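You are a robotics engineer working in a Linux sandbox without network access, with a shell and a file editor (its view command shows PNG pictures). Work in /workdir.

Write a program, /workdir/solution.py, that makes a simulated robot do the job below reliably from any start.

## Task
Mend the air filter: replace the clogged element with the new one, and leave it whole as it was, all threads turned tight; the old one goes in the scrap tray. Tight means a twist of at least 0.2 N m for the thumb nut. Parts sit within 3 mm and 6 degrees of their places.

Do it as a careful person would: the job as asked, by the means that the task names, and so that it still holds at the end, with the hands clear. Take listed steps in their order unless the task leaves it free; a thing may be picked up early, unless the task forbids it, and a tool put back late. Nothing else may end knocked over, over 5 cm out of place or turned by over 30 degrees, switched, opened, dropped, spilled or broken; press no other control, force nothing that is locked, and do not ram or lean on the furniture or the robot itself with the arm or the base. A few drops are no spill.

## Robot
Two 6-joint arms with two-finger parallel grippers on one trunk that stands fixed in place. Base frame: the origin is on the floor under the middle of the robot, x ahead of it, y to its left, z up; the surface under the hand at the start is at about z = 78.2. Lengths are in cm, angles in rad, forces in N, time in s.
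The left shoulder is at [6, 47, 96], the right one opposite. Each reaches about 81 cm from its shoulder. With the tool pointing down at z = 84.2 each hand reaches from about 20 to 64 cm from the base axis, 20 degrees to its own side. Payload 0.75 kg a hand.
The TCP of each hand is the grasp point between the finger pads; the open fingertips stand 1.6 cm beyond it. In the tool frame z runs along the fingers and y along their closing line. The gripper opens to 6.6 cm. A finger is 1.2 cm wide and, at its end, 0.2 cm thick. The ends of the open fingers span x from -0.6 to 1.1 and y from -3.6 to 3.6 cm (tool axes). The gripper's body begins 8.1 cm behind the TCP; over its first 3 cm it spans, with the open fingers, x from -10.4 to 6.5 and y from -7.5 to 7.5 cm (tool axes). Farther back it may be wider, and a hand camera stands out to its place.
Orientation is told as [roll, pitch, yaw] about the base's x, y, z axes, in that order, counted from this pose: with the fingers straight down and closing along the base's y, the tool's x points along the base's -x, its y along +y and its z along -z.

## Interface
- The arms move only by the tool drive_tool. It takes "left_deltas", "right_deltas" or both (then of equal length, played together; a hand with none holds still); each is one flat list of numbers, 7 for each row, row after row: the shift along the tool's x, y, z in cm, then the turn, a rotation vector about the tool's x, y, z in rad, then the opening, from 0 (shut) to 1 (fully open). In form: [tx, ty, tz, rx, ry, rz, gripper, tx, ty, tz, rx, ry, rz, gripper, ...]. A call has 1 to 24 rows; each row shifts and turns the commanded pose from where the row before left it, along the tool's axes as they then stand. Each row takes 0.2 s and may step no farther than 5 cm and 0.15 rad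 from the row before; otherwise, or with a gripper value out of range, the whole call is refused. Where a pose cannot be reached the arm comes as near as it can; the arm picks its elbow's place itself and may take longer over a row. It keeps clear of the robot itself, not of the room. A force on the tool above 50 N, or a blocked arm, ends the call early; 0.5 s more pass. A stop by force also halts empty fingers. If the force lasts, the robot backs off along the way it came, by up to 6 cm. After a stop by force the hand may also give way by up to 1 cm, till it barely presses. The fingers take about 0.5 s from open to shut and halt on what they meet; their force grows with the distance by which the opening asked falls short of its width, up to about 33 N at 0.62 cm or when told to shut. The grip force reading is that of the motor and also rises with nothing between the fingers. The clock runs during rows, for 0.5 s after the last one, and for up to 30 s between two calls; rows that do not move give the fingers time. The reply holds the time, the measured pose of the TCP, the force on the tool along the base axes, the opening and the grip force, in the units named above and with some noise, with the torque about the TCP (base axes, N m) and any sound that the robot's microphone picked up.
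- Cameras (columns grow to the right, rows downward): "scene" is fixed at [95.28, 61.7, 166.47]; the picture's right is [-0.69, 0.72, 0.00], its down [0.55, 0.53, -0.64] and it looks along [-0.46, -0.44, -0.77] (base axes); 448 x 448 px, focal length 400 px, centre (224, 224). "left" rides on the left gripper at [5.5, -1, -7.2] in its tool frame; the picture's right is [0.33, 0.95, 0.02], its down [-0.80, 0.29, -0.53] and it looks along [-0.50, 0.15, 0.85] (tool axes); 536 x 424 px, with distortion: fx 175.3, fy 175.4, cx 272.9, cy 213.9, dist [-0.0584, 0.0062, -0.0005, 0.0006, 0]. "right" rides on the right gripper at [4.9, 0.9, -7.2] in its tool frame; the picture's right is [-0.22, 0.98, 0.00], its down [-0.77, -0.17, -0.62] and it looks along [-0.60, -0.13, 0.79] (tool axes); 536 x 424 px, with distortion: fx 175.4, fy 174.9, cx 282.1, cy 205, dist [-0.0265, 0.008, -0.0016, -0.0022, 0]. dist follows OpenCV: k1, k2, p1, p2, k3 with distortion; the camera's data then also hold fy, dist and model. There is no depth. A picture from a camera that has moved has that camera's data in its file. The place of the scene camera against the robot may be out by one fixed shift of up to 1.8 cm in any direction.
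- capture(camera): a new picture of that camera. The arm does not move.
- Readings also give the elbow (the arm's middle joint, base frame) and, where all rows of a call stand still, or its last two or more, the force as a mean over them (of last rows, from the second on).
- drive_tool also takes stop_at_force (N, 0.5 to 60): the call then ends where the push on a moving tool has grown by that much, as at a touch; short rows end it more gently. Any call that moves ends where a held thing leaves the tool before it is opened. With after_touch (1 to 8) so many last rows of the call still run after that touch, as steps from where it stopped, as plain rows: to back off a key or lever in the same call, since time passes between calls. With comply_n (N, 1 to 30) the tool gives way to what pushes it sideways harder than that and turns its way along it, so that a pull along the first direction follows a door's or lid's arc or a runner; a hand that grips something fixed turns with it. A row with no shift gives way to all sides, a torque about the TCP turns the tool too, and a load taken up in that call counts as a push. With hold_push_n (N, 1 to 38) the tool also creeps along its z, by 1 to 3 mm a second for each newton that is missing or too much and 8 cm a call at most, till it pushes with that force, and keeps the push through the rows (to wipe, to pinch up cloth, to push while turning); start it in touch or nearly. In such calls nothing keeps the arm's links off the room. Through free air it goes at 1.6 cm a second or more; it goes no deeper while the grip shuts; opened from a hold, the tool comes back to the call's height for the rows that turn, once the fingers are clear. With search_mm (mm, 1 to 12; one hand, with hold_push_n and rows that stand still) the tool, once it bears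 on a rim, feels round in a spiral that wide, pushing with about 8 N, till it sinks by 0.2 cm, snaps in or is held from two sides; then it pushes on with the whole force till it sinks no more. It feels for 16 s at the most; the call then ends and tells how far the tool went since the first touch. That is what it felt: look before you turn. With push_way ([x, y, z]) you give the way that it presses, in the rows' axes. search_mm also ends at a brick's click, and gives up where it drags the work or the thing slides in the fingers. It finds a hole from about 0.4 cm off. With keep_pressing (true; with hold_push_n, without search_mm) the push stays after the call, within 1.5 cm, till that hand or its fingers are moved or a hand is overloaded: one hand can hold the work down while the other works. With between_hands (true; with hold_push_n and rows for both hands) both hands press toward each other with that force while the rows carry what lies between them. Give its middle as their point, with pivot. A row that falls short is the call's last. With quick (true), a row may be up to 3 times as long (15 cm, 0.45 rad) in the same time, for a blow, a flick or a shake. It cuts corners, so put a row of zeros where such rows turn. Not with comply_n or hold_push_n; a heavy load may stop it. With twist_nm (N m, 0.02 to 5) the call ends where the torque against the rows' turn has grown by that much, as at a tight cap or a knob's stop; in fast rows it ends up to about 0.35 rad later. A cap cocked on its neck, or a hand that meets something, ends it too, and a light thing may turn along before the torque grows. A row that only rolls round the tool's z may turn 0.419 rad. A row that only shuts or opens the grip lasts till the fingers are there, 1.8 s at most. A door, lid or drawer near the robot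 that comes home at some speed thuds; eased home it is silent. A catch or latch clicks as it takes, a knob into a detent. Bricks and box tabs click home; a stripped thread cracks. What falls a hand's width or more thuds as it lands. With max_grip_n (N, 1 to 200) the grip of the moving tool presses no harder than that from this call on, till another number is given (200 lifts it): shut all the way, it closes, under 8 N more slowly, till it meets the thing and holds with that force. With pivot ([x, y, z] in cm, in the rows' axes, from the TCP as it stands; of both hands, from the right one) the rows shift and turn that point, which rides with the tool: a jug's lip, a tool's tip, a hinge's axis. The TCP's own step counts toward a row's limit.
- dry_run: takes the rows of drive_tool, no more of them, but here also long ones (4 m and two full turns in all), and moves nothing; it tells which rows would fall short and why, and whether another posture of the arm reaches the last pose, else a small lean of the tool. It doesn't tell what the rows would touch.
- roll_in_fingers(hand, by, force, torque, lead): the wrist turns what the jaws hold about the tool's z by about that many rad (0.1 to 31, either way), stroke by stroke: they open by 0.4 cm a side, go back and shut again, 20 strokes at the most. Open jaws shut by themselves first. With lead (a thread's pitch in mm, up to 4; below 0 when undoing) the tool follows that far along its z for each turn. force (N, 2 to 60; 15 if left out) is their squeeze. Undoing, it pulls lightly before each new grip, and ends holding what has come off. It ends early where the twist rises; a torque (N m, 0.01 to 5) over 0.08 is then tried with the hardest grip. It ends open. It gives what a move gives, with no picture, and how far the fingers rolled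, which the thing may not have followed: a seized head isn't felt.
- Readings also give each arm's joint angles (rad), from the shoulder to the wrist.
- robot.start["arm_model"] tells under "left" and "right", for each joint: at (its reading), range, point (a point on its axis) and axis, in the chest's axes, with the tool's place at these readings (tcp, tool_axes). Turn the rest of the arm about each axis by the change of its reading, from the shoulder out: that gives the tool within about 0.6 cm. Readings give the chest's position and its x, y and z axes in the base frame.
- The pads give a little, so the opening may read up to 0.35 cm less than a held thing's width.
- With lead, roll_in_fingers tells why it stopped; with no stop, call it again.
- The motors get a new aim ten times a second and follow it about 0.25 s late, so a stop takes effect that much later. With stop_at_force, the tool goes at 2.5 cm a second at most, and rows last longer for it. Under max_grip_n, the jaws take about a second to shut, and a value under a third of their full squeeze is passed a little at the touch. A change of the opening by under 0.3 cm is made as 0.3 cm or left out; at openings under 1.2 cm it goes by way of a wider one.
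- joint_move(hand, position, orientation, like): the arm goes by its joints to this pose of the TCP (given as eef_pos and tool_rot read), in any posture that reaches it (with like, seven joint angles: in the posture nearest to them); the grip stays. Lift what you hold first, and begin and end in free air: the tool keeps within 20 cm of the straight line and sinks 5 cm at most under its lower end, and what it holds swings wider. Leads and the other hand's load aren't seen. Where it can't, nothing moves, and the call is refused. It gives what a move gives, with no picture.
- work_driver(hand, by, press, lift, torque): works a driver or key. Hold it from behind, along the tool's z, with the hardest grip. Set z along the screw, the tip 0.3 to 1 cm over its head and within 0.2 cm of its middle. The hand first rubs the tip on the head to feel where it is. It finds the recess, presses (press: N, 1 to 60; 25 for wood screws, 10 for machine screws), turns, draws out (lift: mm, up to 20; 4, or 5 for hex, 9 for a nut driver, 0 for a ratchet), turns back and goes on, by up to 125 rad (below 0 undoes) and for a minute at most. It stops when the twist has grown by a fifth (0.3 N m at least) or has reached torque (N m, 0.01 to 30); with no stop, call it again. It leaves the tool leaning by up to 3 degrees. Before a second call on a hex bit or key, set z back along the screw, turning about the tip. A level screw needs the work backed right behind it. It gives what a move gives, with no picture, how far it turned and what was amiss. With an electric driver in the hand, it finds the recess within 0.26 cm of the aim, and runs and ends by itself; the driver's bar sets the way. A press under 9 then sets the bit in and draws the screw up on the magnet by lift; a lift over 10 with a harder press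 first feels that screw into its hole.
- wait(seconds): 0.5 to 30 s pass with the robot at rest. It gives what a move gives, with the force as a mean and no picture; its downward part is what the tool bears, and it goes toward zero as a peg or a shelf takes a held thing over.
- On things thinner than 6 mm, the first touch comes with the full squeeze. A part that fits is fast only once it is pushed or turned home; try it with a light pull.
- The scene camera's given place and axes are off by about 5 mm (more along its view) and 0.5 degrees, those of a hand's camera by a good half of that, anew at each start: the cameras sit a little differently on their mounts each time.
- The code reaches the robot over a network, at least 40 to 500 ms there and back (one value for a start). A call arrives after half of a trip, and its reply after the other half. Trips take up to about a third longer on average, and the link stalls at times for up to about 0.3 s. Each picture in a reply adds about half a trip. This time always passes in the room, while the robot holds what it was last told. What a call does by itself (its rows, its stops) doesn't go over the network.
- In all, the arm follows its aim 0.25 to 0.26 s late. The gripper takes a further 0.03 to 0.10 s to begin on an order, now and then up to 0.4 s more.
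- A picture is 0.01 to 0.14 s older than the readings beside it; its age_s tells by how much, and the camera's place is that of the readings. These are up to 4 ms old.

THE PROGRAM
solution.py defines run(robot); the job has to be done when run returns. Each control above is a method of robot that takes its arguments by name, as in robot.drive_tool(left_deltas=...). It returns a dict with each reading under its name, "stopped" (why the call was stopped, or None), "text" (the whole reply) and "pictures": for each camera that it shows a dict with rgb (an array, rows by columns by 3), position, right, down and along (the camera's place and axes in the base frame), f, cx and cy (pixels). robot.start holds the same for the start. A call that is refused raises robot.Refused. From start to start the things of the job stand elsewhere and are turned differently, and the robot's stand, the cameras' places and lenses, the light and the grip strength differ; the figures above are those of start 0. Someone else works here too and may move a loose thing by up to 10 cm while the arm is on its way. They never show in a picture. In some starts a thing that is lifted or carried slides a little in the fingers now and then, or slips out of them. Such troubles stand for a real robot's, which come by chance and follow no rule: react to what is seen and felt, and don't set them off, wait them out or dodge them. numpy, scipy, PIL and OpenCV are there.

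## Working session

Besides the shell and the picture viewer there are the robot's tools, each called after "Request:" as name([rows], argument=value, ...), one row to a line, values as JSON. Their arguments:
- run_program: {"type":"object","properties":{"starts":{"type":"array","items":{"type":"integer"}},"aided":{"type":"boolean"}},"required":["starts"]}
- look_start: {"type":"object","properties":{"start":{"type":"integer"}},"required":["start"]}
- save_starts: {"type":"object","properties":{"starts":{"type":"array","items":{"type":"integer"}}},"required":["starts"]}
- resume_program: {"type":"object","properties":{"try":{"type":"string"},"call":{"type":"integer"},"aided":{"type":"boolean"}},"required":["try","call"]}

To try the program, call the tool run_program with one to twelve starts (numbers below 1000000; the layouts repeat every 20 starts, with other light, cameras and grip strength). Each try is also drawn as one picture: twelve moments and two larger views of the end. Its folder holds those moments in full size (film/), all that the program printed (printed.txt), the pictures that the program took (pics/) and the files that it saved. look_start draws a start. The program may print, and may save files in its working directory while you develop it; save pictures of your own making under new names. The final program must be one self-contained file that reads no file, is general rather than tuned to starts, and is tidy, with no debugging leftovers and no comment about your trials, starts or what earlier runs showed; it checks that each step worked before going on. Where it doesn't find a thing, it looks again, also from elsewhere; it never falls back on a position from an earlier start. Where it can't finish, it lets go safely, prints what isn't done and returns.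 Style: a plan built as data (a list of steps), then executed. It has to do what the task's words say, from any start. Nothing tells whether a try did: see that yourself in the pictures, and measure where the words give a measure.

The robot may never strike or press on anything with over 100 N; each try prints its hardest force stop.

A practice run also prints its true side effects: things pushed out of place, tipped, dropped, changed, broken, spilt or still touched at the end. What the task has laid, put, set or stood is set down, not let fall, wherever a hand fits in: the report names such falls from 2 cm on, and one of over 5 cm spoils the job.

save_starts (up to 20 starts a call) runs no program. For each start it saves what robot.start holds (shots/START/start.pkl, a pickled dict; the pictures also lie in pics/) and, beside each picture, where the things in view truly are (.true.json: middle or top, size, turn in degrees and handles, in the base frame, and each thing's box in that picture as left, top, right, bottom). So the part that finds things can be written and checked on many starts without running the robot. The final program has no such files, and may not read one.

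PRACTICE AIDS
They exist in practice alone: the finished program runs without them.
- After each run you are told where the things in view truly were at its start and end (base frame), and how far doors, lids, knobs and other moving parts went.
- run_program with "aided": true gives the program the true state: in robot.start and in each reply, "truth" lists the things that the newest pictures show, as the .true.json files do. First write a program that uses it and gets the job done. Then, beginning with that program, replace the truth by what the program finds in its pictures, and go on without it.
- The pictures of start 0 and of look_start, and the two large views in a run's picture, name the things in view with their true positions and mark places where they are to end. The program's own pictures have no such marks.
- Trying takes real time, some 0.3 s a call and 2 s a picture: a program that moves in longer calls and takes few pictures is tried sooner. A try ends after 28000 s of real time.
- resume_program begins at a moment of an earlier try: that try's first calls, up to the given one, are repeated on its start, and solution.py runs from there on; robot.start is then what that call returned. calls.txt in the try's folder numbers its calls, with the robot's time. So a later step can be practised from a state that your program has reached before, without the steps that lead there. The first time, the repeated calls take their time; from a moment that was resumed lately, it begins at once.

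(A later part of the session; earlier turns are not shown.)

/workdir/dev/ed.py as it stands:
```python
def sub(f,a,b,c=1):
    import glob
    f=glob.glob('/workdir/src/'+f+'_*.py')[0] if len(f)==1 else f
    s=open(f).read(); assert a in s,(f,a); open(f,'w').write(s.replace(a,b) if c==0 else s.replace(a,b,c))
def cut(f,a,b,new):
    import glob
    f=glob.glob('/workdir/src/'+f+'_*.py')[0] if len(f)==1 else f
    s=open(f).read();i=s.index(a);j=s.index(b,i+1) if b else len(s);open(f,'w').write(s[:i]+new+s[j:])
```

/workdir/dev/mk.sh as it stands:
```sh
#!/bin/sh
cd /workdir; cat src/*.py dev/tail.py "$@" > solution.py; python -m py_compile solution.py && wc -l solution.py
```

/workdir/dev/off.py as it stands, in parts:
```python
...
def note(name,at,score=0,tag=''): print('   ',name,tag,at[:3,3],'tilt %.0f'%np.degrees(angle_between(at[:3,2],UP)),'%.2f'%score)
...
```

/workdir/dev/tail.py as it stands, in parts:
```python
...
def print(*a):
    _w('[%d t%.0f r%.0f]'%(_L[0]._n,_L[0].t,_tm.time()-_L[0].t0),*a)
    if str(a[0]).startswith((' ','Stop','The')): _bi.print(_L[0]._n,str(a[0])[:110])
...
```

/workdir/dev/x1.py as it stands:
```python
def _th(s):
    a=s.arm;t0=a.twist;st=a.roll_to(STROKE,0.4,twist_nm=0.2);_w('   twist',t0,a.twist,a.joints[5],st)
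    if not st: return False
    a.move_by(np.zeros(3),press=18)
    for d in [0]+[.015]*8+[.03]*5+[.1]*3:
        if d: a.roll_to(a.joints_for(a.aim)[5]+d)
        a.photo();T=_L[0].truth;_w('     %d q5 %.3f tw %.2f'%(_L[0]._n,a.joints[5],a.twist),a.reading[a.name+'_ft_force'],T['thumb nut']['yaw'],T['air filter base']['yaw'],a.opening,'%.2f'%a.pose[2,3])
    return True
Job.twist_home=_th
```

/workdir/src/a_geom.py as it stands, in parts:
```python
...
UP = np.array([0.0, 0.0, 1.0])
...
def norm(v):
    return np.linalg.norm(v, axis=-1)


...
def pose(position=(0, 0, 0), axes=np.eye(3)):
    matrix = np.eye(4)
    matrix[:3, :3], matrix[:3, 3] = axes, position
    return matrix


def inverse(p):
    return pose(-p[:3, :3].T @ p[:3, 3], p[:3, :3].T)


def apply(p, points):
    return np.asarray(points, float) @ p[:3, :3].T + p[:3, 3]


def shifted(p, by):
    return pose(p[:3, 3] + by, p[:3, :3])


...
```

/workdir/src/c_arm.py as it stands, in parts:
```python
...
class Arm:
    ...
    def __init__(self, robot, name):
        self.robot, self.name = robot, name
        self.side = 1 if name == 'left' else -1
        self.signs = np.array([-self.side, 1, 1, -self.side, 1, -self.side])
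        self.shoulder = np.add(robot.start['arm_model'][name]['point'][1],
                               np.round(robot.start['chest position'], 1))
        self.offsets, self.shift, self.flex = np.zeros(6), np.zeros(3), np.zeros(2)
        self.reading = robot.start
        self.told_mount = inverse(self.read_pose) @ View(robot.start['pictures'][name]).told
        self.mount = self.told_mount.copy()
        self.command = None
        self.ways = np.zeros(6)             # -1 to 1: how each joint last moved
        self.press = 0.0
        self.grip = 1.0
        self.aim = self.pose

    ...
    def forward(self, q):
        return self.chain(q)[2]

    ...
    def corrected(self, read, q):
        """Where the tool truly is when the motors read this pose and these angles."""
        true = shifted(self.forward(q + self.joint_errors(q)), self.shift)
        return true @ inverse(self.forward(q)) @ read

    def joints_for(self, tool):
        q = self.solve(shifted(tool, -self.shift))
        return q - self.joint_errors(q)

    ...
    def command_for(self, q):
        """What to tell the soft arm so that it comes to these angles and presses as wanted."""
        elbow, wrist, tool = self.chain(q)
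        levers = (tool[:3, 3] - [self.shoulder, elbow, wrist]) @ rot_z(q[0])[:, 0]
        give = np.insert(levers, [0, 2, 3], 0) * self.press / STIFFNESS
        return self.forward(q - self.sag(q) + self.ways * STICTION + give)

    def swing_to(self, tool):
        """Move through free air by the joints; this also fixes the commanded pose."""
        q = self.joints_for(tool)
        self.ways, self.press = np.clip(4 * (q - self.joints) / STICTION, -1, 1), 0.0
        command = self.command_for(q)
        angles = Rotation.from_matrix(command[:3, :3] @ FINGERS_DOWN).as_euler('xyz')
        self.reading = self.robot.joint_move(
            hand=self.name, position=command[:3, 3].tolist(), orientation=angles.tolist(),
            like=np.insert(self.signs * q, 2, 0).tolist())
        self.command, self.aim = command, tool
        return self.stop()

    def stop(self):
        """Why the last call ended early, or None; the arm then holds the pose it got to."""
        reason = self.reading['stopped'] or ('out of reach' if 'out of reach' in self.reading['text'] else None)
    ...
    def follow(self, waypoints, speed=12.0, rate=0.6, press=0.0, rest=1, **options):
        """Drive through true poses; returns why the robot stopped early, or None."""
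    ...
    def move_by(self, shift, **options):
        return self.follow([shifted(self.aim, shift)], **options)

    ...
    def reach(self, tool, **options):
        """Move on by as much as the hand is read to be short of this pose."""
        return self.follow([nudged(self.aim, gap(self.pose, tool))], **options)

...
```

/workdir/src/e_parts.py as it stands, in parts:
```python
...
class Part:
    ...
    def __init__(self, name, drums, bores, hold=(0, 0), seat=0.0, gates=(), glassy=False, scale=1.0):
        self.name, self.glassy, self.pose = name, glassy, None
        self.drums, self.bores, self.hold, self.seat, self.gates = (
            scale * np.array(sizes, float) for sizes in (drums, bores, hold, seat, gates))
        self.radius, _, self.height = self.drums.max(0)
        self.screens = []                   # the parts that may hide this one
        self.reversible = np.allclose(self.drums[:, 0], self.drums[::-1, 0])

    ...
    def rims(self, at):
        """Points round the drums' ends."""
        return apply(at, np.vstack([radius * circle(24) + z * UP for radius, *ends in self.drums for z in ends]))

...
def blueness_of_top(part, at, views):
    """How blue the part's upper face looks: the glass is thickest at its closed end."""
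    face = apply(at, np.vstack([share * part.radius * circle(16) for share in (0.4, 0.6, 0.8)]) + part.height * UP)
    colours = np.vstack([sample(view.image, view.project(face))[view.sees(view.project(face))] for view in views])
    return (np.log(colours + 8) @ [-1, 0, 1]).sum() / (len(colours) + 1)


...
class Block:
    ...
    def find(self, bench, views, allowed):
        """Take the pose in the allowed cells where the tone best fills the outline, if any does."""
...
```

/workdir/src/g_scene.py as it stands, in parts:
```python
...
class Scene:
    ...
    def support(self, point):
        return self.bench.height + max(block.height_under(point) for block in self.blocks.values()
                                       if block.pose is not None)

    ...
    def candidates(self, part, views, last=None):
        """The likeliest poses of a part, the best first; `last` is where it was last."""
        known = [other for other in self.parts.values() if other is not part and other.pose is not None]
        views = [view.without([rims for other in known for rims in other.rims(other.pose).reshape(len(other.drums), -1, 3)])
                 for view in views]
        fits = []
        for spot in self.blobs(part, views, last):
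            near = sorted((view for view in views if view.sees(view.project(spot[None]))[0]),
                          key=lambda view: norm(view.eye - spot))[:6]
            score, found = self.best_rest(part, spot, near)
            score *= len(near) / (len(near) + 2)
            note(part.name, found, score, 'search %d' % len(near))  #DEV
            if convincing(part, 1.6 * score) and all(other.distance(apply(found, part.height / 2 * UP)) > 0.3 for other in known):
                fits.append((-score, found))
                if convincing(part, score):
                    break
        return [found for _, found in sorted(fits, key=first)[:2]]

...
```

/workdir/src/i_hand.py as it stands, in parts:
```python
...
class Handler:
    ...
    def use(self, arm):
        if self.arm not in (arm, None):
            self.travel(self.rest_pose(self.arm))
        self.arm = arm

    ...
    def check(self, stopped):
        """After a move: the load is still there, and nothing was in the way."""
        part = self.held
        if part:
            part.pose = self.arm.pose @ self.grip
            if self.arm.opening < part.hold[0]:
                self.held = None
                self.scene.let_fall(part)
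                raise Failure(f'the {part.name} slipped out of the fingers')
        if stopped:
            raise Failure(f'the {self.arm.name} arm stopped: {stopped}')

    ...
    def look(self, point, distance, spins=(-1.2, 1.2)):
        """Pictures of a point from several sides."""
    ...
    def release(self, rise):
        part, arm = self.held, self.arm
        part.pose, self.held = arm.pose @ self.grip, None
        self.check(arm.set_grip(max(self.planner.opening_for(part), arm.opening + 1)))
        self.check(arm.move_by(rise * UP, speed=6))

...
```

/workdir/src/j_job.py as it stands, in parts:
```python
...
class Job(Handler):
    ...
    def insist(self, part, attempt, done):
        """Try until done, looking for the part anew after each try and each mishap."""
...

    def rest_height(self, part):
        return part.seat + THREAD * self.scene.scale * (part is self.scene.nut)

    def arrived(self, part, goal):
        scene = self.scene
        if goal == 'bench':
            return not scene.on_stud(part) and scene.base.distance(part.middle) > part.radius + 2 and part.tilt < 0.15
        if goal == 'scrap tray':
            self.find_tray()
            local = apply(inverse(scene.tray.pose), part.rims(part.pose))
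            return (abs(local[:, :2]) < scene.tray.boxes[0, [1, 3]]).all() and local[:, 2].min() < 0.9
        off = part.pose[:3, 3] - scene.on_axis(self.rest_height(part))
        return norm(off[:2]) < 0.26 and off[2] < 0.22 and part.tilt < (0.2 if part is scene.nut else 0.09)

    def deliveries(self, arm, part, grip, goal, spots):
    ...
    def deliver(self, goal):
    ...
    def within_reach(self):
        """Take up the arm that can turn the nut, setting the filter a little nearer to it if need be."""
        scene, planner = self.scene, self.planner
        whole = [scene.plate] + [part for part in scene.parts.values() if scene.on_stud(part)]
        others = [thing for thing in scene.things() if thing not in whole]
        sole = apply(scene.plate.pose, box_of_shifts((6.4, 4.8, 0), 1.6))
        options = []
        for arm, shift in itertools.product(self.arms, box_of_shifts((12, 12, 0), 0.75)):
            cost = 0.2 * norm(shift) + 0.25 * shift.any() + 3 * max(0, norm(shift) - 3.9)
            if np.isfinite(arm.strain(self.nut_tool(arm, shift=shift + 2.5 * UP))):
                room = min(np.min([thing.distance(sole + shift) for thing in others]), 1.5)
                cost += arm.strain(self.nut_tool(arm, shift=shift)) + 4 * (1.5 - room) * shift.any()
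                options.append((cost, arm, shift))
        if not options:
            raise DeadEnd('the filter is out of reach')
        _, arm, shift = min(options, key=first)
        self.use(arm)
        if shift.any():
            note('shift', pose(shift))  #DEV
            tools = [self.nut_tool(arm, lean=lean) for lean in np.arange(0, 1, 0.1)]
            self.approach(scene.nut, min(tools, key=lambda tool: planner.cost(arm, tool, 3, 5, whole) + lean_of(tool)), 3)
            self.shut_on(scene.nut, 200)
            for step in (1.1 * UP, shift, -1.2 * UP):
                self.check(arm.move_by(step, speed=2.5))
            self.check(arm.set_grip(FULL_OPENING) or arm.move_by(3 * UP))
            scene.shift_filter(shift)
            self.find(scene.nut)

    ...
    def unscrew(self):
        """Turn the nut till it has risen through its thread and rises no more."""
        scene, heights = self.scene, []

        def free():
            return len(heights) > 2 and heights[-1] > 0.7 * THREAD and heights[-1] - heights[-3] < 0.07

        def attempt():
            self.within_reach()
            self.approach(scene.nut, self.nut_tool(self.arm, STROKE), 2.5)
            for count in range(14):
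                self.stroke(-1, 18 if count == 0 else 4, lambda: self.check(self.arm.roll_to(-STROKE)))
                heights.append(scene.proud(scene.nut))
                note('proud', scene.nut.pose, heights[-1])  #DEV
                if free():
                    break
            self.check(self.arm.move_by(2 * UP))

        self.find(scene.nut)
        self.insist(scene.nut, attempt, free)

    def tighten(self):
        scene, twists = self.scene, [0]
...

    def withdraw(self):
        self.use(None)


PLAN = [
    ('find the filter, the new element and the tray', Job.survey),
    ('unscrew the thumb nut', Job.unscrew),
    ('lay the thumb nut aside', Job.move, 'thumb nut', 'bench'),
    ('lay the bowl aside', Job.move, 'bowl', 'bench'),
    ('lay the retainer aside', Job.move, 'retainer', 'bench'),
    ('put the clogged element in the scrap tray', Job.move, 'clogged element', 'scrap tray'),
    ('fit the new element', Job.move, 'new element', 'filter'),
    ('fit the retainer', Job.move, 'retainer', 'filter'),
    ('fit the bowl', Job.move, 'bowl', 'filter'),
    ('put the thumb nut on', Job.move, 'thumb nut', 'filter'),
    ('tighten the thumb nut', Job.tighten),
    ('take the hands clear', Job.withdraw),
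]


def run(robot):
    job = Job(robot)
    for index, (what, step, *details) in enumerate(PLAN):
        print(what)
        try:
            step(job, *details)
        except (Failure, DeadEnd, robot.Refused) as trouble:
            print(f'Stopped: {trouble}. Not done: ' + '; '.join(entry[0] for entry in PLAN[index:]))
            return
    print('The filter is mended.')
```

```bash
cd /workdir/dev && python - <<'E'
from ed import *
sub('g','''            score *= len(near) / (len(near) + 2)
''','''            score *= len(near) / (len(near) + 2)
            if part.glassy and near and blueness_of_top(part, found, near) < -0.25:
                continue
''')
cut('c','''        self.reading = self.robot.joint_move(''','''        self.command, self.aim = command, tool''','''        try:
            self.reading = self.robot.joint_move(
                hand=self.name, position=command[:3, 3].tolist(), orientation=angles.tolist(),
                like=np.insert(self.signs * q, 2, 0).tolist())
        except self.robot.Refused:
            between = np.linspace(self.joints_for(self.aim), q, 13)[1:]
            return self.follow([self.corrected(self.forward(each), each) for each in between])
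''')
sub('c',"        self.command = None\n        self.ways = np.zeros(6)             # -1 to 1: how each joint last moved\n        self.press = 0.0\n","        self.ways = np.zeros(6)             # -1 to 1: how each joint last moved\n        self.press = 0.0\n        self.command = self.command_for(self.joints)\n")
cut('j','''    def rest_height''','''    def arrived''','')
sub('j','self.rest_height(part)','part.rest',0)
sub('e',"        self.screens = []","        self.rest = self.seat               # the height to which it sinks by its own weight\n        self.screens = []")
sub('j','''            local = apply(inverse(scene.tray.pose), part.rims(part.pose))
            return (abs(local[:, :2]) < scene.tray.boxes[0, [1, 3]]).all() and local[:, 2].min() < 0.9
''','''            local = apply(inverse(scene.tray.pose), part.middle)
            return (abs(local) < np.r_[scene.tray.boxes[0, [1, 3]] - 1, part.height / 2 + 1]).all()
''')
cut('j','''        if goal == 'scrap tray':
            self.scene.tray.find''','''        part = self.held''','''        if goal == 'scrap tray':
            tray = copy.copy(self.scene.tray)
            tray.find(self.scene.bench, self.look(tray.pose[:3, 3], 20), self.scene.open)
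            note('tray', tray.pose, tray.score)  #DEV
            if norm((tray.pose - self.scene.tray.pose)[:3, 3]) > 2.2:
                self.scene.tray.pose = tray.pose
''')
sub('j','''            for step in (1.1 * UP, shift, -1.2 * UP):
                self.check(arm.move_by(step, speed=2.5))
''','''            start, aim = arm.pose, arm.aim
            self.check(arm.move_by(UP, speed=2.5) or arm.reach(shifted(start, 0.9 * UP), speed=2.5))
            self.check(arm.move_by(shift, speed=2.5) or arm.follow([shifted(aim, shift - 0.1 * UP)], speed=2.5))
''')
sub('j','''        self.insist(scene.nut, attempt, free)
''','''        self.insist(scene.nut, attempt, free)
        scene.nut.rest = scene.nut.seat + max(heights[-3:])
''')
cut('j','''    def withdraw(self):''','''PLAN = [''','''    def withdraw(self):
        self.use(None)

    def let_go(self):
        """Put down what is held, on the spot if there is no better place, and take the hand away."""
        def on_the_spot():
            part = self.held
            drop = part.rims(part.pose)[:, 2].min() - self.scene.support(part.middle)
            self.arm.move_by(-drop * UP, speed=2.5, stop_at_force=12)
            self.release(3)

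        for step in (self.back_off, lambda: self.held and self.deliver('bench'), lambda: self.held and on_the_spot(),
                     self.back_off, self.withdraw):
            try:
                step()
            except (Failure, DeadEnd, self.robot.Refused) as trouble:
                print(f'  {trouble}')


''')
sub('j',"""            print(f'Stopped""","""            job.let_go()
            print(f'Stopped""")
E
cd ..; dev/mk.sh dev/x1.py
```

```text
1809 solution.py
```

Request:
run_program(starts=[25,27], aided=true)

```text
start 25: the program ran to its end; ended at 1137 s after 727 calls; force stops 0; side effects: none; picture: runs/013_start25/film.png
truly, at the start (base frame, cm): air filter base middle [34.3, 11.6, 84.6], turned -112.0 degrees; new element middle [42.0, 24.1, 81.9], turned 45.0 degrees; element retainer middle [34.3, 11.6, 88.1], turned -112.0 degrees; filter bowl middle [34.3, 11.6, 85.9], turned -112.0 degrees; thumb nut middle [34.3, 11.6, 90.2], turned -86.0 degrees; clogged element middle [34.3, 11.6, 84.8], turned -112.0 degrees; scrap top [41.4, -13.0, 79.0], turned -83.0 degrees; scrap tray middle [41.4, -13.0, 80.2], turned -83.0 degrees; spares board middle [39.6, 26.9, 79.1], turned -98.0 degrees; air filter leaflet middle [42.5, 57.6, 92.2], turned -102.0 degrees; used cotton swab middle [62.2, 21.5, 78.8], turned -89.0 degrees; airbrush needle stop middle [56.0, -27.4, 79.2], turned to 0.0 degrees (shut 0.0, open 360.0); mixing cup middle [62.0, 44.0, 80.6], turned -70.0 degrees
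truly, at the end (base frame, cm): air filter base middle [34.4, 11.6, 84.6], turned -112.0 degrees; new element middle [34.3, 11.6, 84.8], turned -174.0 degrees; element retainer middle [34.3, 11.6, 88.1], turned 33.0 degrees; filter bowl middle [34.3, 11.6, 85.9], turned 86.0 degrees; thumb nut middle [34.4, 11.6, 90.1], turned 148.0 degrees; clogged element middle [41.6, -12.8, 81.5], turned -167.0 degrees; scrap top [41.4, -13.0, 79.0], turned -83.0 degrees; air filter leaflet middle [42.5, 57.6, 92.2], turned -102.0 degrees; spares board middle [39.5, 26.9, 79.1], turned -98.0 degrees; scrap tray middle [41.4, -13.0, 80.2], turned -83.0 degrees; airbrush middle [55.0, -33.8, 79.5], turned -87.0 degrees; airbrush needle stop middle [56.0, -27.4, 79.2], turned to 0.0 degrees (shut 0.0, open 360.0)
truly, parts that move: airbrush needle stop turns from 0 (shut) to 360 (open) degrees: 0 at the start, 0 to 0 on the way, 0 at the end; airbrush air button slides from 0 (shut) to 2 (open) mm: -0 at the start, -0 to -0 on the way, -0 at the end
466   the left arm stopped: out of reach
727 The filter is mended.

start 27: the program ran to its end; ended at 1298 s after 1019 calls; force stops 0; side effects: none; picture: runs/013_start27/film.png
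truly, at the start (base frame, cm): air filter base middle [47.9, 5.2, 83.4], turned -78.0 degrees; new element middle [58.1, 25.4, 80.6], turned -155.0 degrees; element retainer middle [47.9, 5.2, 87.1], turned -78.0 degrees; filter bowl middle [47.9, 5.2, 84.8], turned -78.0 degrees; thumb nut middle [47.9, 5.2, 89.4], turned 27.0 degrees; clogged element middle [47.9, 5.2, 83.7], turned -78.0 degrees; scrap top [48.3, -22.5, 77.5], turned -100.0 degrees; scrap tray middle [48.3, -22.5, 78.6], turned -100.0 degrees; spares board middle [59.9, 27.2, 77.6], turned -103.0 degrees
truly, at the end (base frame, cm): air filter base middle [45.7, 7.5, 83.4], turned -73.0 degrees; new element middle [45.7, 7.5, 83.7], turned 156.0 degrees; element retainer middle [45.7, 7.5, 87.1], turned -114.0 degrees; filter bowl middle [45.8, 7.5, 84.8], turned 133.0 degrees; thumb nut middle [45.7, 7.5, 89.2], turned 153.0 degrees; clogged element middle [48.6, -22.4, 80.1], turned -141.0 degrees; scrap top [48.4, -22.5, 77.5], turned -100.0 degrees; scrap tray middle [48.4, -22.5, 78.6], turned -100.0 degrees
truly, parts that move: airbrush needle stop turns from 0 (shut) to 360 (open) degrees: 0 at the start, 0 to 0 on the way, 0 at the end; airbrush paint lever turns from 0 (shut) to 22 (open) degrees: -0 at the start, -0 to -0 on the way, -0 at the end; airbrush air button slides from 0 (shut) to 2 (open) mm: -0 at the start, -0 to -0 on the way, -0 at the end
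720   the bowl does not go over the stud
797   the thumb nut is not where it was
1019 The filter is mended.
```

```bash
cd /workdir; sed -n '/fit the new element/,$p' runs/013_start25/notes.txt | grep -v "filter [0-9]\|thumb nut [23] " | cut -c1-175
```

```text
[304 t493 r496] fit the new element
    304 pick left  [42.15 23.65 83.86] tilt 0 0.00 
    309 new element 1 [42.14 23.65 79.37] tilt 0 0.73 | true [42.0, 24.1] z0 79.5 tilt 0 yaw 45.0
    313 new element 1 [42.13 23.67 79.37] tilt 0 0.67 | true [42.0, 24.1] z0 79.5 tilt 0 yaw 45.0
    315 new element held [41.93 23.54 84.62] tilt 0 0.71 | true [41.8, 24.0] z0 84.8 tilt 0 yaw 45.0
    315 put  [34.56 11.16 86.82] tilt 0 0.00 
    319 new element held [34.54 11.23 91.91] tilt 0 0.70 | true [34.3, 11.7] z0 92.1 tilt 0 yaw -173.0
    321 new element held [34.44 11.27 91.01] tilt 1 0.71 | true [34.2, 11.7] z0 91.1 tilt 1 yaw -173.0
    329 new element held [34.47 11.13 90.22] tilt 1 0.71 | true [34.3, 11.6] z0 90.4 tilt 1 yaw -173.0
    329 gate  [-0.02 -0.09 -0.34] tilt 0 0.00 
    331 new element held [34.56 11.18 83.78] tilt 1 0.63 | true [34.3, 11.6] z0 84.0 tilt 1 yaw -173.0
    339 new element held [34.54 10.99 83.18] tilt 0 0.61 | true [34.3, 11.5] z0 83.4 tilt 0 yaw -174.0
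    339 gate  [ 0.06 -0.23 -0.26] tilt 0 0.00 
    342 new element held [34.69 11.03 84.05] tilt 0 0.65 | true [34.4, 11.5] z0 84.2 tilt 0 yaw -174.0
    350 new element held [34.62 11.18 83.2 ] tilt 0 0.62 | true [34.3, 11.6] z0 83.4 tilt 0 yaw -174.0
    350 gate  [ 0.1  -0.04 -0.22] tilt 0 1.00 
    353 new element held [34.73 11.16 84.  ] tilt 0 0.64 | true [34.4, 11.6] z0 84.2 tilt 1 yaw -174.0
    358 new element held [34.59 10.97 83.32] tilt 0 0.62 | true [34.3, 11.5] z0 83.5 tilt 0 yaw -174.0
    358 gate  [ 0.08 -0.24 -0.11] tilt 1 2.00 
    361 new element held [34.65 11.06 84.12] tilt 0 0.64 | true [34.4, 11.5] z0 84.3 tilt 0 yaw -174.0
    369 new element held [34.52 11.23 83.03] tilt 0 0.63 | true [34.2, 11.7] z0 83.2 tilt 1 yaw -174.0
    369 gate  [ 0.    0.01 -0.37] tilt 0 3.00 
    371 new element held [34.59 11.18 82.85] tilt 0 0.65 | true [34.3, 11.7] z0 83.1 tilt 1 yaw -174.0
    371 regrip  [-0.05 -0.08 -0.08] tilt 0 0.00 
    372 seated  [34.66 11.1  82.15] tilt 0 -0.18 
    380 new element 2 [34.49 11.14 82.18] tilt 0 0.65 | true [34.3, 11.6] z0 82.4 tilt 0 yaw -174.0
[380 t601 r589] fit the retainer
    380 pick left  [30.01 23.09 80.76] tilt 0 0.31 
    384 retainer 1 [29.98 23.06 78.49] tilt 0 0.73 | true [29.8, 23.6] z0 78.6 tilt 0 yaw -66.0
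    389 retainer 1 [29.98 23.11 78.49] tilt 0 0.70 | true [29.8, 23.6] z0 78.6 tilt 0 yaw -66.0
    391 retainer held [30.05 22.95 82.61] tilt 1 0.74 | true [29.9, 23.5] z0 82.8 tilt 0 yaw -66.0
    391 put  [34.51 11.14 89.42] tilt 0 0.38 
    395 retainer held [34.55 11.22 91.95] tilt 2 0.66 | true [34.4, 11.7] z0 92.1 tilt 0 yaw 33.0
    397 retainer held [34.43 11.12 90.9 ] tilt 3 0.65 | true [34.2, 11.6] z0 91.1 tilt 0 yaw 33.0
    405 retainer held [34.57 11.09 90.18] tilt 2 0.65 | true [34.3, 11.6] z0 90.4 tilt 0 yaw 33.0
    405 gate  [ 0.04 -0.09 -0.36] tilt 0 0.00 
    407 retainer held [34.51 11.19 88.19] tilt 4 0.57 | true [34.3, 11.7] z0 88.3 tilt 0 yaw 33.0
    408 seated  [34.6  11.1  87.14] tilt 0 -0.09 
    416 retainer 2 [34.5  11.13 87.09] tilt 0 0.67 | true [34.3, 11.6] z0 87.3 tilt 0 yaw 33.0
[416 t653 r638] fit the bowl
    416 pick left  [48.02 12.94 84.98] tilt 0 0.03 
    420 bowl 1 [48.04 12.9  78.51] tilt 0 0.48 | true [47.8, 13.4] z0 78.6 tilt 0 yaw 67.0
    430 bowl 1 [48.11 12.92 78.51] tilt 0 0.38 | true [47.9, 13.4] z0 78.6 tilt 0 yaw 67.0
    432 bowl held [47.92 12.88 85.89] tilt 0 0.39 | true [47.8, 13.3] z0 85.9 tilt 0 yaw 66.0
    432 put  [34.52 11.11 88.32] tilt 0 0.02 
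    436 bowl held [34.36 11.12 92.12] tilt 0 0.42 | true [34.2, 11.6] z0 92.2 tilt 0 yaw 37.0
    436 regrip  [-0.07 -0.01  0.1 ] tilt 0 0.00 
    438 bowl held [34.45 11.14 90.95] tilt 0 0.39 | true [34.3, 11.6] z0 91.0 tilt 0 yaw 37.0
    442 bowl held [34.58 11.06 90.18] tilt 0 0.43 | true [34.4, 11.5] z0 90.2 tilt 0 yaw 37.0
    442 gate  [ 0.11 -0.07 -0.44] tilt 0 0.00 
    444 bowl held [34.46 11.32 84.18] tilt 0 0.41 | true [34.3, 11.7] z0 84.3 tilt 0 yaw 37.0
    452 bowl held [34.71 10.97 83.45] tilt 1 0.41 | true [34.4, 11.5] z0 83.5 tilt 1 yaw 37.0
    452 regrip  [ 0.15 -0.01 -0.05] tilt 1 0.00 
    452 gate  [ 0.22 -0.18 -0.39] tilt 1 0.00 
    454 bowl held [34.39 11.38 83.16] tilt 1 0.40 | true [34.2, 11.7] z0 83.2 tilt 1 yaw 37.0
    454 regrip  [-0.14  0.05  0.03] tilt 1 0.00 
    465 seated  [34.55 11.1  82.48] tilt 1 0.14 
  [466 drive_tool] left hand out of reach, approached as far as the arm can: row 1 (row 1: the arm can't take that pose from this posture; short by 0.0 cm and 0.052 rad)
[466 t725 r721]   the left arm stopped: out of reach
    481 bowl 2 [34.5  11.06 82.66] tilt 0 0.42 | true [34.3, 11.6] z0 82.6 tilt 2 yaw 35.0
    481 pick left  [34.5  11.06 89.13] tilt 0 0.05 
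    491 bowl held [34.73 11.04 92.19] tilt 0 0.42 | true [34.6, 11.4] z0 92.3 tilt 0 yaw 35.0
    491 regrip  [0.11 0.09 0.06] tilt 0 0.00 
    491 put  [34.7  10.92 88.56] tilt 0 0.04 
    493 bowl held [34.61 11.19 91.81] tilt 1 0.36 | true [34.4, 11.6] z0 91.8 tilt 1 yaw 86.0
    495 bowl held [34.23 11.21 91.17] tilt 0 0.29 | true [34.1, 11.6] z0 91.2 tilt 0 yaw 86.0
    503 bowl held [34.62 10.9  90.38] tilt 1 0.34 | true [34.4, 11.4] z0 90.4 tilt 1 yaw 86.0
    503 gate  [ 0.15 -0.23 -0.21] tilt 1 0.00 
    506 bowl held [34.51 10.96 91.11] tilt 1 0.35 | true [34.4, 11.5] z0 91.2 tilt 1 yaw 86.0
    514 bowl held [34.41 11.07 90.27] tilt 0 0.33 | true [34.3, 11.5] z0 90.3 tilt 0 yaw 86.0
    514 gate  [-0.01 -0.05 -0.3 ] tilt 0 1.00 
    516 bowl held [34.44 11.23 84.26] tilt 0 0.36 | true [34.3, 11.7] z0 84.3 tilt 0 yaw 86.0
    524 bowl held [34.71 11.03 83.84] tilt 1 0.37 | true [34.5, 11.5] z0 83.9 tilt 1 yaw 86.0
    524 gate  [ 0.19 -0.12  0.03] tilt 1 0.00 
    527 bowl held [34.67 10.96 84.49] tilt 1 0.40 | true [34.4, 11.5] z0 84.5 tilt 1 yaw 86.0
    530 bowl held [34.53 11.18 83.29] tilt 0 0.35 | true [34.3, 11.6] z0 83.4 tilt 0 yaw 86.0
    530 gate  [-0.04  0.04 -0.48] tilt 0 1.00 
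    532 bowl held [34.29 11.43 83.31] tilt 1 0.32 | true [34.2, 11.6] z0 83.1 tilt 0 yaw 86.0
    532 regrip  [0.11 0.22 0.22] tilt 0 0.00 
    540 seated  [34.74 10.86 82.05] tilt 2 -0.28 
    548 bowl 2 [34.57 11.05 82.29] tilt 0 0.42 | true [34.4, 11.5] z0 82.4 tilt 0 yaw 86.0
[548 t842 r848] put the thumb nut on
    548 pick left  [29.   -0.06 80.35] tilt 0 0.21 
    552 thumb nut 1 [28.98 -0.07 78.45] tilt 0 0.80 | true [28.8, 0.4] z0 78.6 tilt 0 yaw 104.0
    557 thumb nut 1 [29.03 -0.06 78.46] tilt 0 0.67 | true [28.8, 0.4] z0 78.6 tilt 0 yaw 104.0
    559 thumb nut held [28.95  0.09 82.02] tilt 1 0.73 | true [28.7, 0.5] z0 82.2 tilt 0 yaw 103.0
    559 put  [34.51 11.1  91.66] tilt 0 0.32 
    563 thumb nut held [34.49 11.11 92.63] tilt 2 0.69 | true [34.3, 11.6] z0 92.8 tilt 0 yaw -172.0
    565 thumb nut held [34.52 11.1  91.05] tilt 1 0.68 | true [34.3, 11.6] z0 91.2 tilt 0 yaw -172.0
    567 thumb nut held [34.55 11.14 89.92] tilt 1 0.66 | true [34.3, 11.6] z0 90.1 tilt 0 yaw -173.0
    567 gate  [-0.    0.03 -0.68] tilt 0 0.00 
    569 thumb nut held [34.54 11.14 89.9 ] tilt 1 0.69 | true [34.3, 11.6] z0 90.1 tilt 0 yaw -173.0
    570 seated  [34.52 11.18 89.9 ] tilt 0 -0.04 
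[578 t886 r891] tighten the thumb nut
    581 thumb nut 1 [34.53 11.15 89.9 ] tilt 0 0.74 | true [34.3, 11.6] z0 90.1 tilt 0 yaw -173.0
    591 proud  [34.53 11.16 89.84] tilt 0 0.53 
    605 proud  [34.52 11.15 89.71] tilt 0 0.40 
    617 proud  [34.5  11.15 89.62] tilt 0 0.30 
    632 proud  [34.51 11.16 89.54] tilt 0 0.23 
   twist -0.027553589443843115 0.12465613987059611 2.641 None
    647 proud  [34.53 11.15 89.43] tilt 0 0.12 
   twist 0.053294772112735235 0.0953255038375224 2.648 None
    657 proud  [34.51 11.16 89.3 ] tilt 0 -0.01 
   twist -0.025331177086992604 0.0927900632176884 2.646 None
    673 proud  [34.54 11.15 89.25] tilt 0 -0.06 
  [680 drive_tool] stopped in row 14 (left hand): the torque grew by the amount asked; the commanded pose is now the measured one
   twist 0.05271141547268968 -0.2639703667185415 -1.611 stopped in row 14 (left hand): the torque grew by the amount asked; the commanded pose is now the measured one
     682 q5 -1.614 tw -0.15 [3.3, -4.2, 11.9] 175.0 -112.0 2.64 90.94
     684 q5 -1.616 tw 0.08 [1.5, -0.9, 11.0] 175.0 -112.0 2.64 90.94
     686 q5 -1.604 tw 0.33 [-1.0, 0.9, 9.4] 174.0 -112.0 2.64 90.94
     688 q5 -1.592 tw 0.32 [-0.8, 0.1, 9.5] 173.0 -112.0 2.64 90.94
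     690 q5 -1.578 tw 0.37 [-0.4, 0.7, 9.2] 173.0 -112.0 2.64 90.94
     692 q5 -1.566 tw 0.38 [-0.5, 0.6, 9.5] 172.0 -112.0 2.64 90.93
     694 q5 -1.546 tw 0.40 [-0.2, 1.2, 9.3] 172.0 -112.0 2.64 90.93
     696 q5 -1.538 tw 0.41 [0.2, 1.3, 9.2] 172.0 -112.0 2.64 90.92
     698 q5 -1.518 tw 0.43 [-0.4, 0.8, 8.6] 171.0 -112.0 2.64 90.92
     700 q5 -1.491 tw 0.44 [0.4, 0.0, 9.0] 170.0 -112.0 2.64 90.91
     702 q5 -1.464 tw 0.42 [2.2, -3.2, 11.6] 169.0 -112.0 2.64 90.90
     704 q5 -1.422 tw 0.30 [0.2, 0.0, 9.4] 168.0 -112.0 2.64 90.89
     706 q5 -1.398 tw 0.29 [-1.2, 0.5, 9.0] 166.0 -112.0 2.64 90.89
     708 q5 -1.374 tw 0.35 [-1.0, 0.3, 9.4] 165.0 -112.0 2.64 90.89
     710 q5 -1.271 tw 0.39 [-0.5, 1.0, 9.2] 159.0 -112.0 2.64 90.89
     712 q5 -1.176 tw 0.40 [0.0, 0.5, 9.8] 154.0 -112.0 2.64 90.89
     714 q5 -1.080 tw 0.48 [1.0, -0.2, 9.6] 148.0 -112.0 2.64 90.89
    719 proud  [34.54 11.18 89.16] tilt 0 -0.15 
[726 t1134 r1347] take the hands clear
[727 t1137 r1348] The filter is mended.
```

View /workdir/runs/013_start25/film.png

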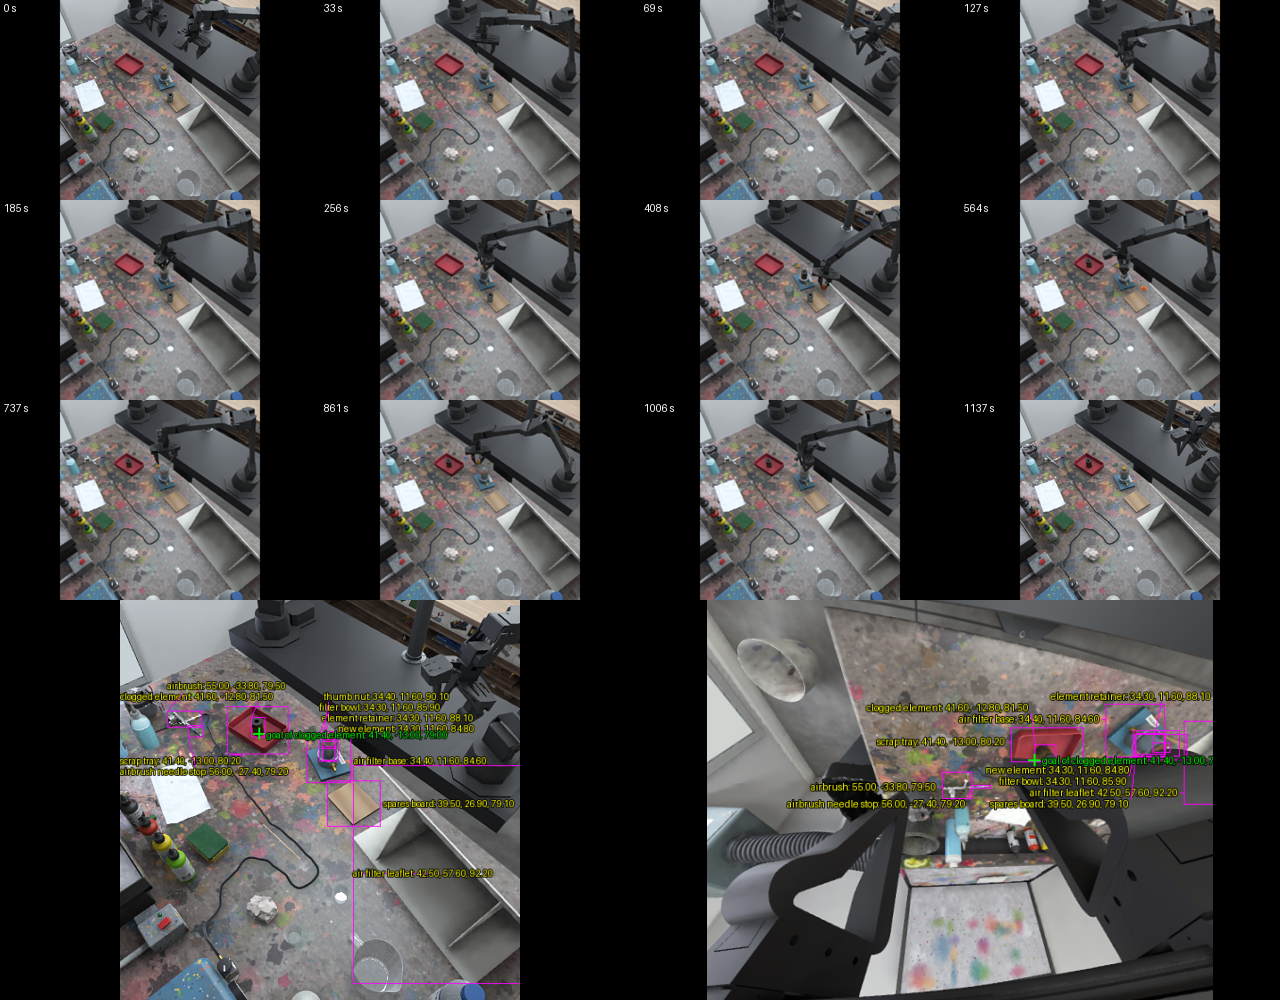

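```bash
cd /workdir; sed -n '/fit the new element/,$p' runs/013_start27/notes.txt | grep -v "filter [0-9]\|thumb nut [23] \| held " | cut -c1-175; grep "^\[" runs/013_start2?/notes.txt | cut -c1-110
```

```text
[342 t477 r521] fit the new element
    342 pick left  [58.08 25.32 82.66] tilt 9 0.35 
    347 new element 1 [58.21 25.33 77.99] tilt 0 0.80 | true [58.1, 25.4] z0 78.0 tilt 0 yaw -155.0
    357 new element 1 [58.2  25.38 77.99] tilt 0 0.74 | true [58.1, 25.4] z0 78.0 tilt 0 yaw -155.0
    359 put  [45.78  7.38 85.31] tilt 9 0.02 
    373 gate  [ 0.03  0.03 -0.46] tilt 0 0.00 
    383 gate  [ 0.11 -0.09 -0.09] tilt 0 0.00 
    394 gate  [ 0.   -0.03 -0.02] tilt 0 1.00 
    405 gate  [ 0.11 -0.31 -0.18] tilt 1 2.00 
    408 regrip  [-0.18 -0.04 -0.25] tilt 0 0.00 
    416 regrip  [0.21 0.03 0.17] tilt 1 0.00 
    416 gate  [ 0.34 -0.08 -0.15] tilt 1 3.00 
    427 gate  [ 0.04 -0.25  0.23] tilt 1 4.00 
    438 gate  [ 0.22 -0.29 -0.05] tilt 1 5.00 
    449 gate  [ 0.22 -0.17  0.05] tilt 1 6.00 
    460 gate  [ 0.13 -0.45  0.11] tilt 2 7.00 
    471 gate  [ 0.11  0.1  -0.51] tilt 0 8.00 
    474 seated  [45.99  7.26 80.97] tilt 0 -0.13 
    482 new element 2 [45.96  7.26 81.02] tilt 0 0.67 | true [45.9, 7.3] z0 81.1 tilt 0 yaw 153.0
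[482 t638 r677] fit the retainer
    482 pick left  [53.76 17.86 79.42] tilt 9 0.44 
    486 retainer 1 [53.84 17.99 77.09] tilt 0 0.76 | true [53.8, 18.0] z0 77.1 tilt 0 yaw -30.0
    491 retainer 1 [53.79 18.1  77.09] tilt 0 0.68 | true [53.7, 18.1] z0 77.1 tilt 1 yaw -28.0
    493 put  [45.9   7.31 88.53] tilt 9 0.46 
    507 gate  [ 0.13 -0.13 -0.09] tilt 1 0.00 
    518 gate  [ 0.24 -0.28 -0.05] tilt 1 1.00 
    521 regrip  [ 0.02 -0.01  0.19] tilt 6 0.00 
    528 gate  [ 0.24 -0.28  0.09] tilt 8 2.00 
    539 gate  [-0.03  0.17  0.12] tilt 1 3.00 
    550 gate  [-0.11 -0.04 -0.61] tilt 1 4.00 
    552 regrip  [-0.03  0.05 -0.27] tilt 2 0.00 
    553 seated  [45.97  7.22 86.24] tilt 2 -0.03 
    561 retainer 2 [45.95  7.24 86.26] tilt 0 0.62 | true [45.9, 7.3] z0 86.3 tilt 0 yaw -122.0
[561 t728 r778] fit the bowl
    561 pick left  [48.97 27.69 83.86] tilt 9 0.22 
    565 bowl 1 [49.04 27.82 77.09] tilt 0 0.35 | true [49.0, 27.9] z0 77.1 tilt 0 yaw -105.0
    570 bowl 1 [49.08 27.82 77.09] tilt 0 0.34 | true [49.0, 27.8] z0 77.1 tilt 0 yaw -105.0
    572 put  [45.94  7.34 87.71] tilt 9 0.22 
    582 gate  [-0.03  0.05 -0.47] tilt 0 0.00 
    592 gate  [ 0.1  -0.04 -0.27] tilt 1 0.00 
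    599 gate  [ 0.1   0.11 -0.02] tilt 0 1.00 
    607 gate  [ 0.35 -0.4   0.07] tilt 2 2.00 
    618 gate  [ 0.51 -0.02  0.06] tilt 1 3.00 
    629 gate  [ 0.17 -0.43  0.04] tilt 1 4.00 
    637 gate  [ 0.28 -0.45  0.12] tilt 1 5.00 
    644 gate  [0.07 0.04 0.06] tilt 1 6.00 
    653 gate  [ 0.14 -0.48  0.03] tilt 1 7.00 
    656 regrip  [-0.1   0.01  0.09] tilt 1 0.00 
    664 gate  [0.47 0.1  0.13] tilt 1 8.00 
    675 gate  [ 0.09  0.01 -0.03] tilt 1 9.00 
    678 regrip  [-0.06 -0.11 -0.  ] tilt 1 0.00 
    686 gate  [ 0.35 -0.41  0.11] tilt 1 10.00 
    697 gate  [ 0.3   0.34 -0.11] tilt 3 11.00 
    700 regrip  [ 0.04  0.15 -0.06] tilt 1 0.00 
    708 gate  [-0.05 -0.53  0.05] tilt 1 12.00 
    711 regrip  [ 0.04  0.1  -0.07] tilt 1 0.00 
    719 regrip  [-0.04 -0.11  0.06] tilt 1 0.00 
    719 gate  [ 0.54 -0.29  0.03] tilt 2 13.00 
[720 t904 r995]   the bowl does not go over the stud
    728 put  [48.66 28.19 83.66] tilt 12 0.76 
    731 regrip  [ 0.05  0.14 -0.1 ] tilt 1 0.00 
    733 regrip  [-0.78 -1.12  2.18] tilt 25 0.00 
    735 down  [48.78 28.47 78.22] tilt 23 0.04 
    745 bowl 2 [49.45 27.96 77.07] tilt 0 0.44 | true [49.4, 28.0] z0 77.1 tilt 0 yaw 165.0
    745 pick left  [49.3  28.   83.84] tilt 9 0.22 
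    750 bowl 1 [49.47 27.92 77.07] tilt 0 0.37 | true [49.4, 28.0] z0 77.1 tilt 0 yaw 165.0
    756 bowl 1 [49.49 28.02 77.07] tilt 0 0.40 | true [49.4, 28.0] z0 77.1 tilt 0 yaw 165.0
    758 put  [45.9   7.31 87.8 ] tilt 9 0.20 
    769 gate  [ 0.25 -0.23 -0.11] tilt 1 0.00 
    778 gate  [-0.07 -0.14 -0.74] tilt 1 1.00 
    782 gate  [ 0.02 -0.02 -0.45] tilt 1 0.00 
    785 seated  [46.11  7.17 81.08] tilt 0 -0.01 
    793 bowl 2 [46.05  7.19 81.13] tilt 0 0.41 | true [46.0, 7.2] z0 81.1 tilt 0 yaw 134.0
[793 t997 r1090] put the thumb nut on
    793 pick left  [45.99 20.16 78.99] tilt 9 0.23 
    797 thumb nut 1 [45.1  19.37 77.06] tilt 0 0.07 | true [49.1, 24.9] z0 77.1 tilt 0 yaw 129.0
[797 t1002 r1093]   the thumb nut is not where it was
    826 thumb nut search 4 [49.34 24.88 77.01] tilt 4 0.58 | true [49.1, 24.9] z0 77.1 tilt 0 yaw 129.0
    832 pick left  [49.17 25.01 78.99] tilt 9 0.21 
    835 thumb nut 1 [49.2  24.87 77.05] tilt 0 0.75 | true [49.1, 24.9] z0 77.1 tilt 0 yaw 129.0
    841 thumb nut 1 [49.3  24.88 77.05] tilt 0 0.71 | true [49.2, 24.9] z0 77.1 tilt 0 yaw 129.0
    843 regrip  [-0.07  0.1   0.1 ] tilt 0 0.00 
    843 put  [46.05  7.16 91.03] tilt 10 0.32 
    855 gate  [ 0.01 -0.01 -0.42] tilt 0 0.00 
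    858 seated  [46.01  7.2  89.38] tilt 0 0.08 
[866 t1084 r1170] tighten the thumb nut
    869 thumb nut 1 [46.04  7.2  89.26] tilt 0 0.75 | true [45.9, 7.2] z0 89.3 tilt 0 yaw 152.0
    880 proud  [45.8   7.46 89.17] tilt 0 0.71 
    892 proud  [45.8   7.47 89.06] tilt 0 0.60 
    905 proud  [45.81  7.45 88.98] tilt 0 0.52 
    920 proud  [45.81  7.44 88.88] tilt 0 0.42 
    928 proud  [45.8   7.46 88.75] tilt 0 0.29 
    937 proud  [45.8   7.45 88.64] tilt 0 0.17 
   twist -0.021957527229893557 0.1104120257076705 2.641 None
    952 proud  [45.82  7.46 88.58] tilt 0 0.12 
   twist 0.012551804622070372 0.07860832176869427 2.648 None
    963 proud  [45.82  7.44 88.46] tilt 0 0.00 
  [972 drive_tool] stopped in row 21 (left hand): the torque grew by the amount asked; the commanded pose is now the measured one
   twist 0.010309424130626682 -0.290798781830423 -1.033 stopped in row 21 (left hand): the torque grew by the amount asked; the commanded pose is now the measured one
     974 q5 -1.037 tw -0.08 [3.9, -4.7, 12.7] 160.0 -73.0 2.88 90.31
     976 q5 -1.037 tw 0.13 [-2.1, 0.9, 9.3] 160.0 -73.0 2.88 90.32
     978 q5 -1.033 tw 0.37 [-4.3, 2.6, 8.6] 159.0 -73.0 2.88 90.32
     980 q5 -1.018 tw 0.38 [-3.7, 2.5, 8.9] 159.0 -73.0 2.88 90.32
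     982 q5 -1.002 tw 0.40 [4.1, -5.3, 13.8] 158.0 -73.0 2.88 90.31
     984 q5 -0.991 tw 0.46 [-4.4, 2.3, 8.7] 157.0 -73.0 2.88 90.31
     986 q5 -0.972 tw 0.43 [1.3, -3.0, 9.5] 156.0 -73.0 2.88 90.31
     988 q5 -0.960 tw 0.48 [1.6, -2.9, 9.6] 156.0 -73.0 2.88 90.31
     990 q5 -0.939 tw 0.43 [2.8, -2.5, 9.5] 156.0 -73.0 2.88 90.30
     992 q5 -0.909 tw 0.42 [4.0, -4.3, 10.0] 156.0 -73.0 2.88 90.28
     994 q5 -0.880 tw 0.37 [4.9, -4.9, 9.7] 156.0 -73.0 2.88 90.24
     996 q5 -0.850 tw 0.36 [3.8, -5.0, 10.6] 156.0 -73.0 2.88 90.22
     998 q5 -0.817 tw 0.31 [5.6, -5.9, 11.9] 156.0 -73.0 2.88 90.19
     1000 q5 -0.791 tw 0.28 [4.7, -4.5, 10.3] 156.0 -73.0 2.88 90.18
     1002 q5 -0.686 tw 0.19 [1.1, -1.9, 7.6] 156.0 -73.0 2.84 90.14
     1004 q5 -0.593 tw 0.43 [1.3, -3.1, 6.0] 155.0 -73.0 2.81 90.10
     1006 q5 -0.496 tw 0.54 [0.4, -1.3, 7.5] 153.0 -73.0 2.81 90.08
    1011 proud  [45.79  7.49 88.35] tilt 0 -0.11 
[1018 t1296 r1533] take the hands clear
[1019 t1298 r1534] The filter is mended.
runs/013_start25/notes.txt:[0 t0 r0] find the filter, the new element and the tray
runs/013_start25/notes.txt:[67 t111 r92] unscrew the thumb nut
runs/013_start25/notes.txt:[182 t299 r329] lay the thumb nut aside
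runs/013_start25/notes.txt:[206 t333 r361] lay the bowl aside
runs/013_start25/notes.txt:[233 t379 r401] lay the retainer aside
runs/013_start25/notes.txt:[259 t421 r437] put the clogged element in the scrap tray
runs/013_start25/notes.txt:[304 t493 r496] fit the new element
runs/013_start25/notes.txt:[380 t601 r589] fit the retainer
runs/013_start25/notes.txt:[416 t653 r638] fit the bowl
runs/013_start25/notes.txt:[466 t725 r721]   the left arm stopped: out of reach
runs/013_start25/notes.txt:[548 t842 r848] put the thumb nut on
runs/013_start25/notes.txt:[578 t886 r891] tighten the thumb nut
runs/013_start25/notes.txt:[726 t1134 r1347] take the hands clear
runs/013_start25/notes.txt:[727 t1137 r1348] The filter is mended.
runs/013_start27/notes.txt:[0 t0 r0] find the filter, the new element and the tray
runs/013_start27/notes.txt:[67 t94 r83] unscrew the thumb nut
runs/013_start27/notes.txt:[218 t306 r372] lay the thumb nut aside
runs/013_start27/notes.txt:[242 t340 r404] lay the bowl aside
runs/013_start27/notes.txt:[271 t382 r440] lay the retainer aside
runs/013_start27/notes.txt:[299 t417 r473] put the clogged element in the scrap tray
runs/013_start27/notes.txt:[342 t477 r521] fit the new element
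runs/013_start27/notes.txt:[482 t638 r677] fit the retainer
runs/013_start27/notes.txt:[561 t728 r778] fit the bowl
runs/013_start27/notes.txt:[720 t904 r995]   the bowl does not go over the stud
runs/013_start27/notes.txt:[793 t997 r1090] put the thumb nut on
runs/013_start27/notes.txt:[797 t1002 r1093]   the thumb nut is not where it was
runs/013_start27/notes.txt:[866 t1084 r1170] tighten the thumb nut
runs/013_start27/notes.txt:[1018 t1296 r1533] take the hands clear
runs/013_start27/notes.txt:[1019 t1298 r1534] The filter is mended.
```

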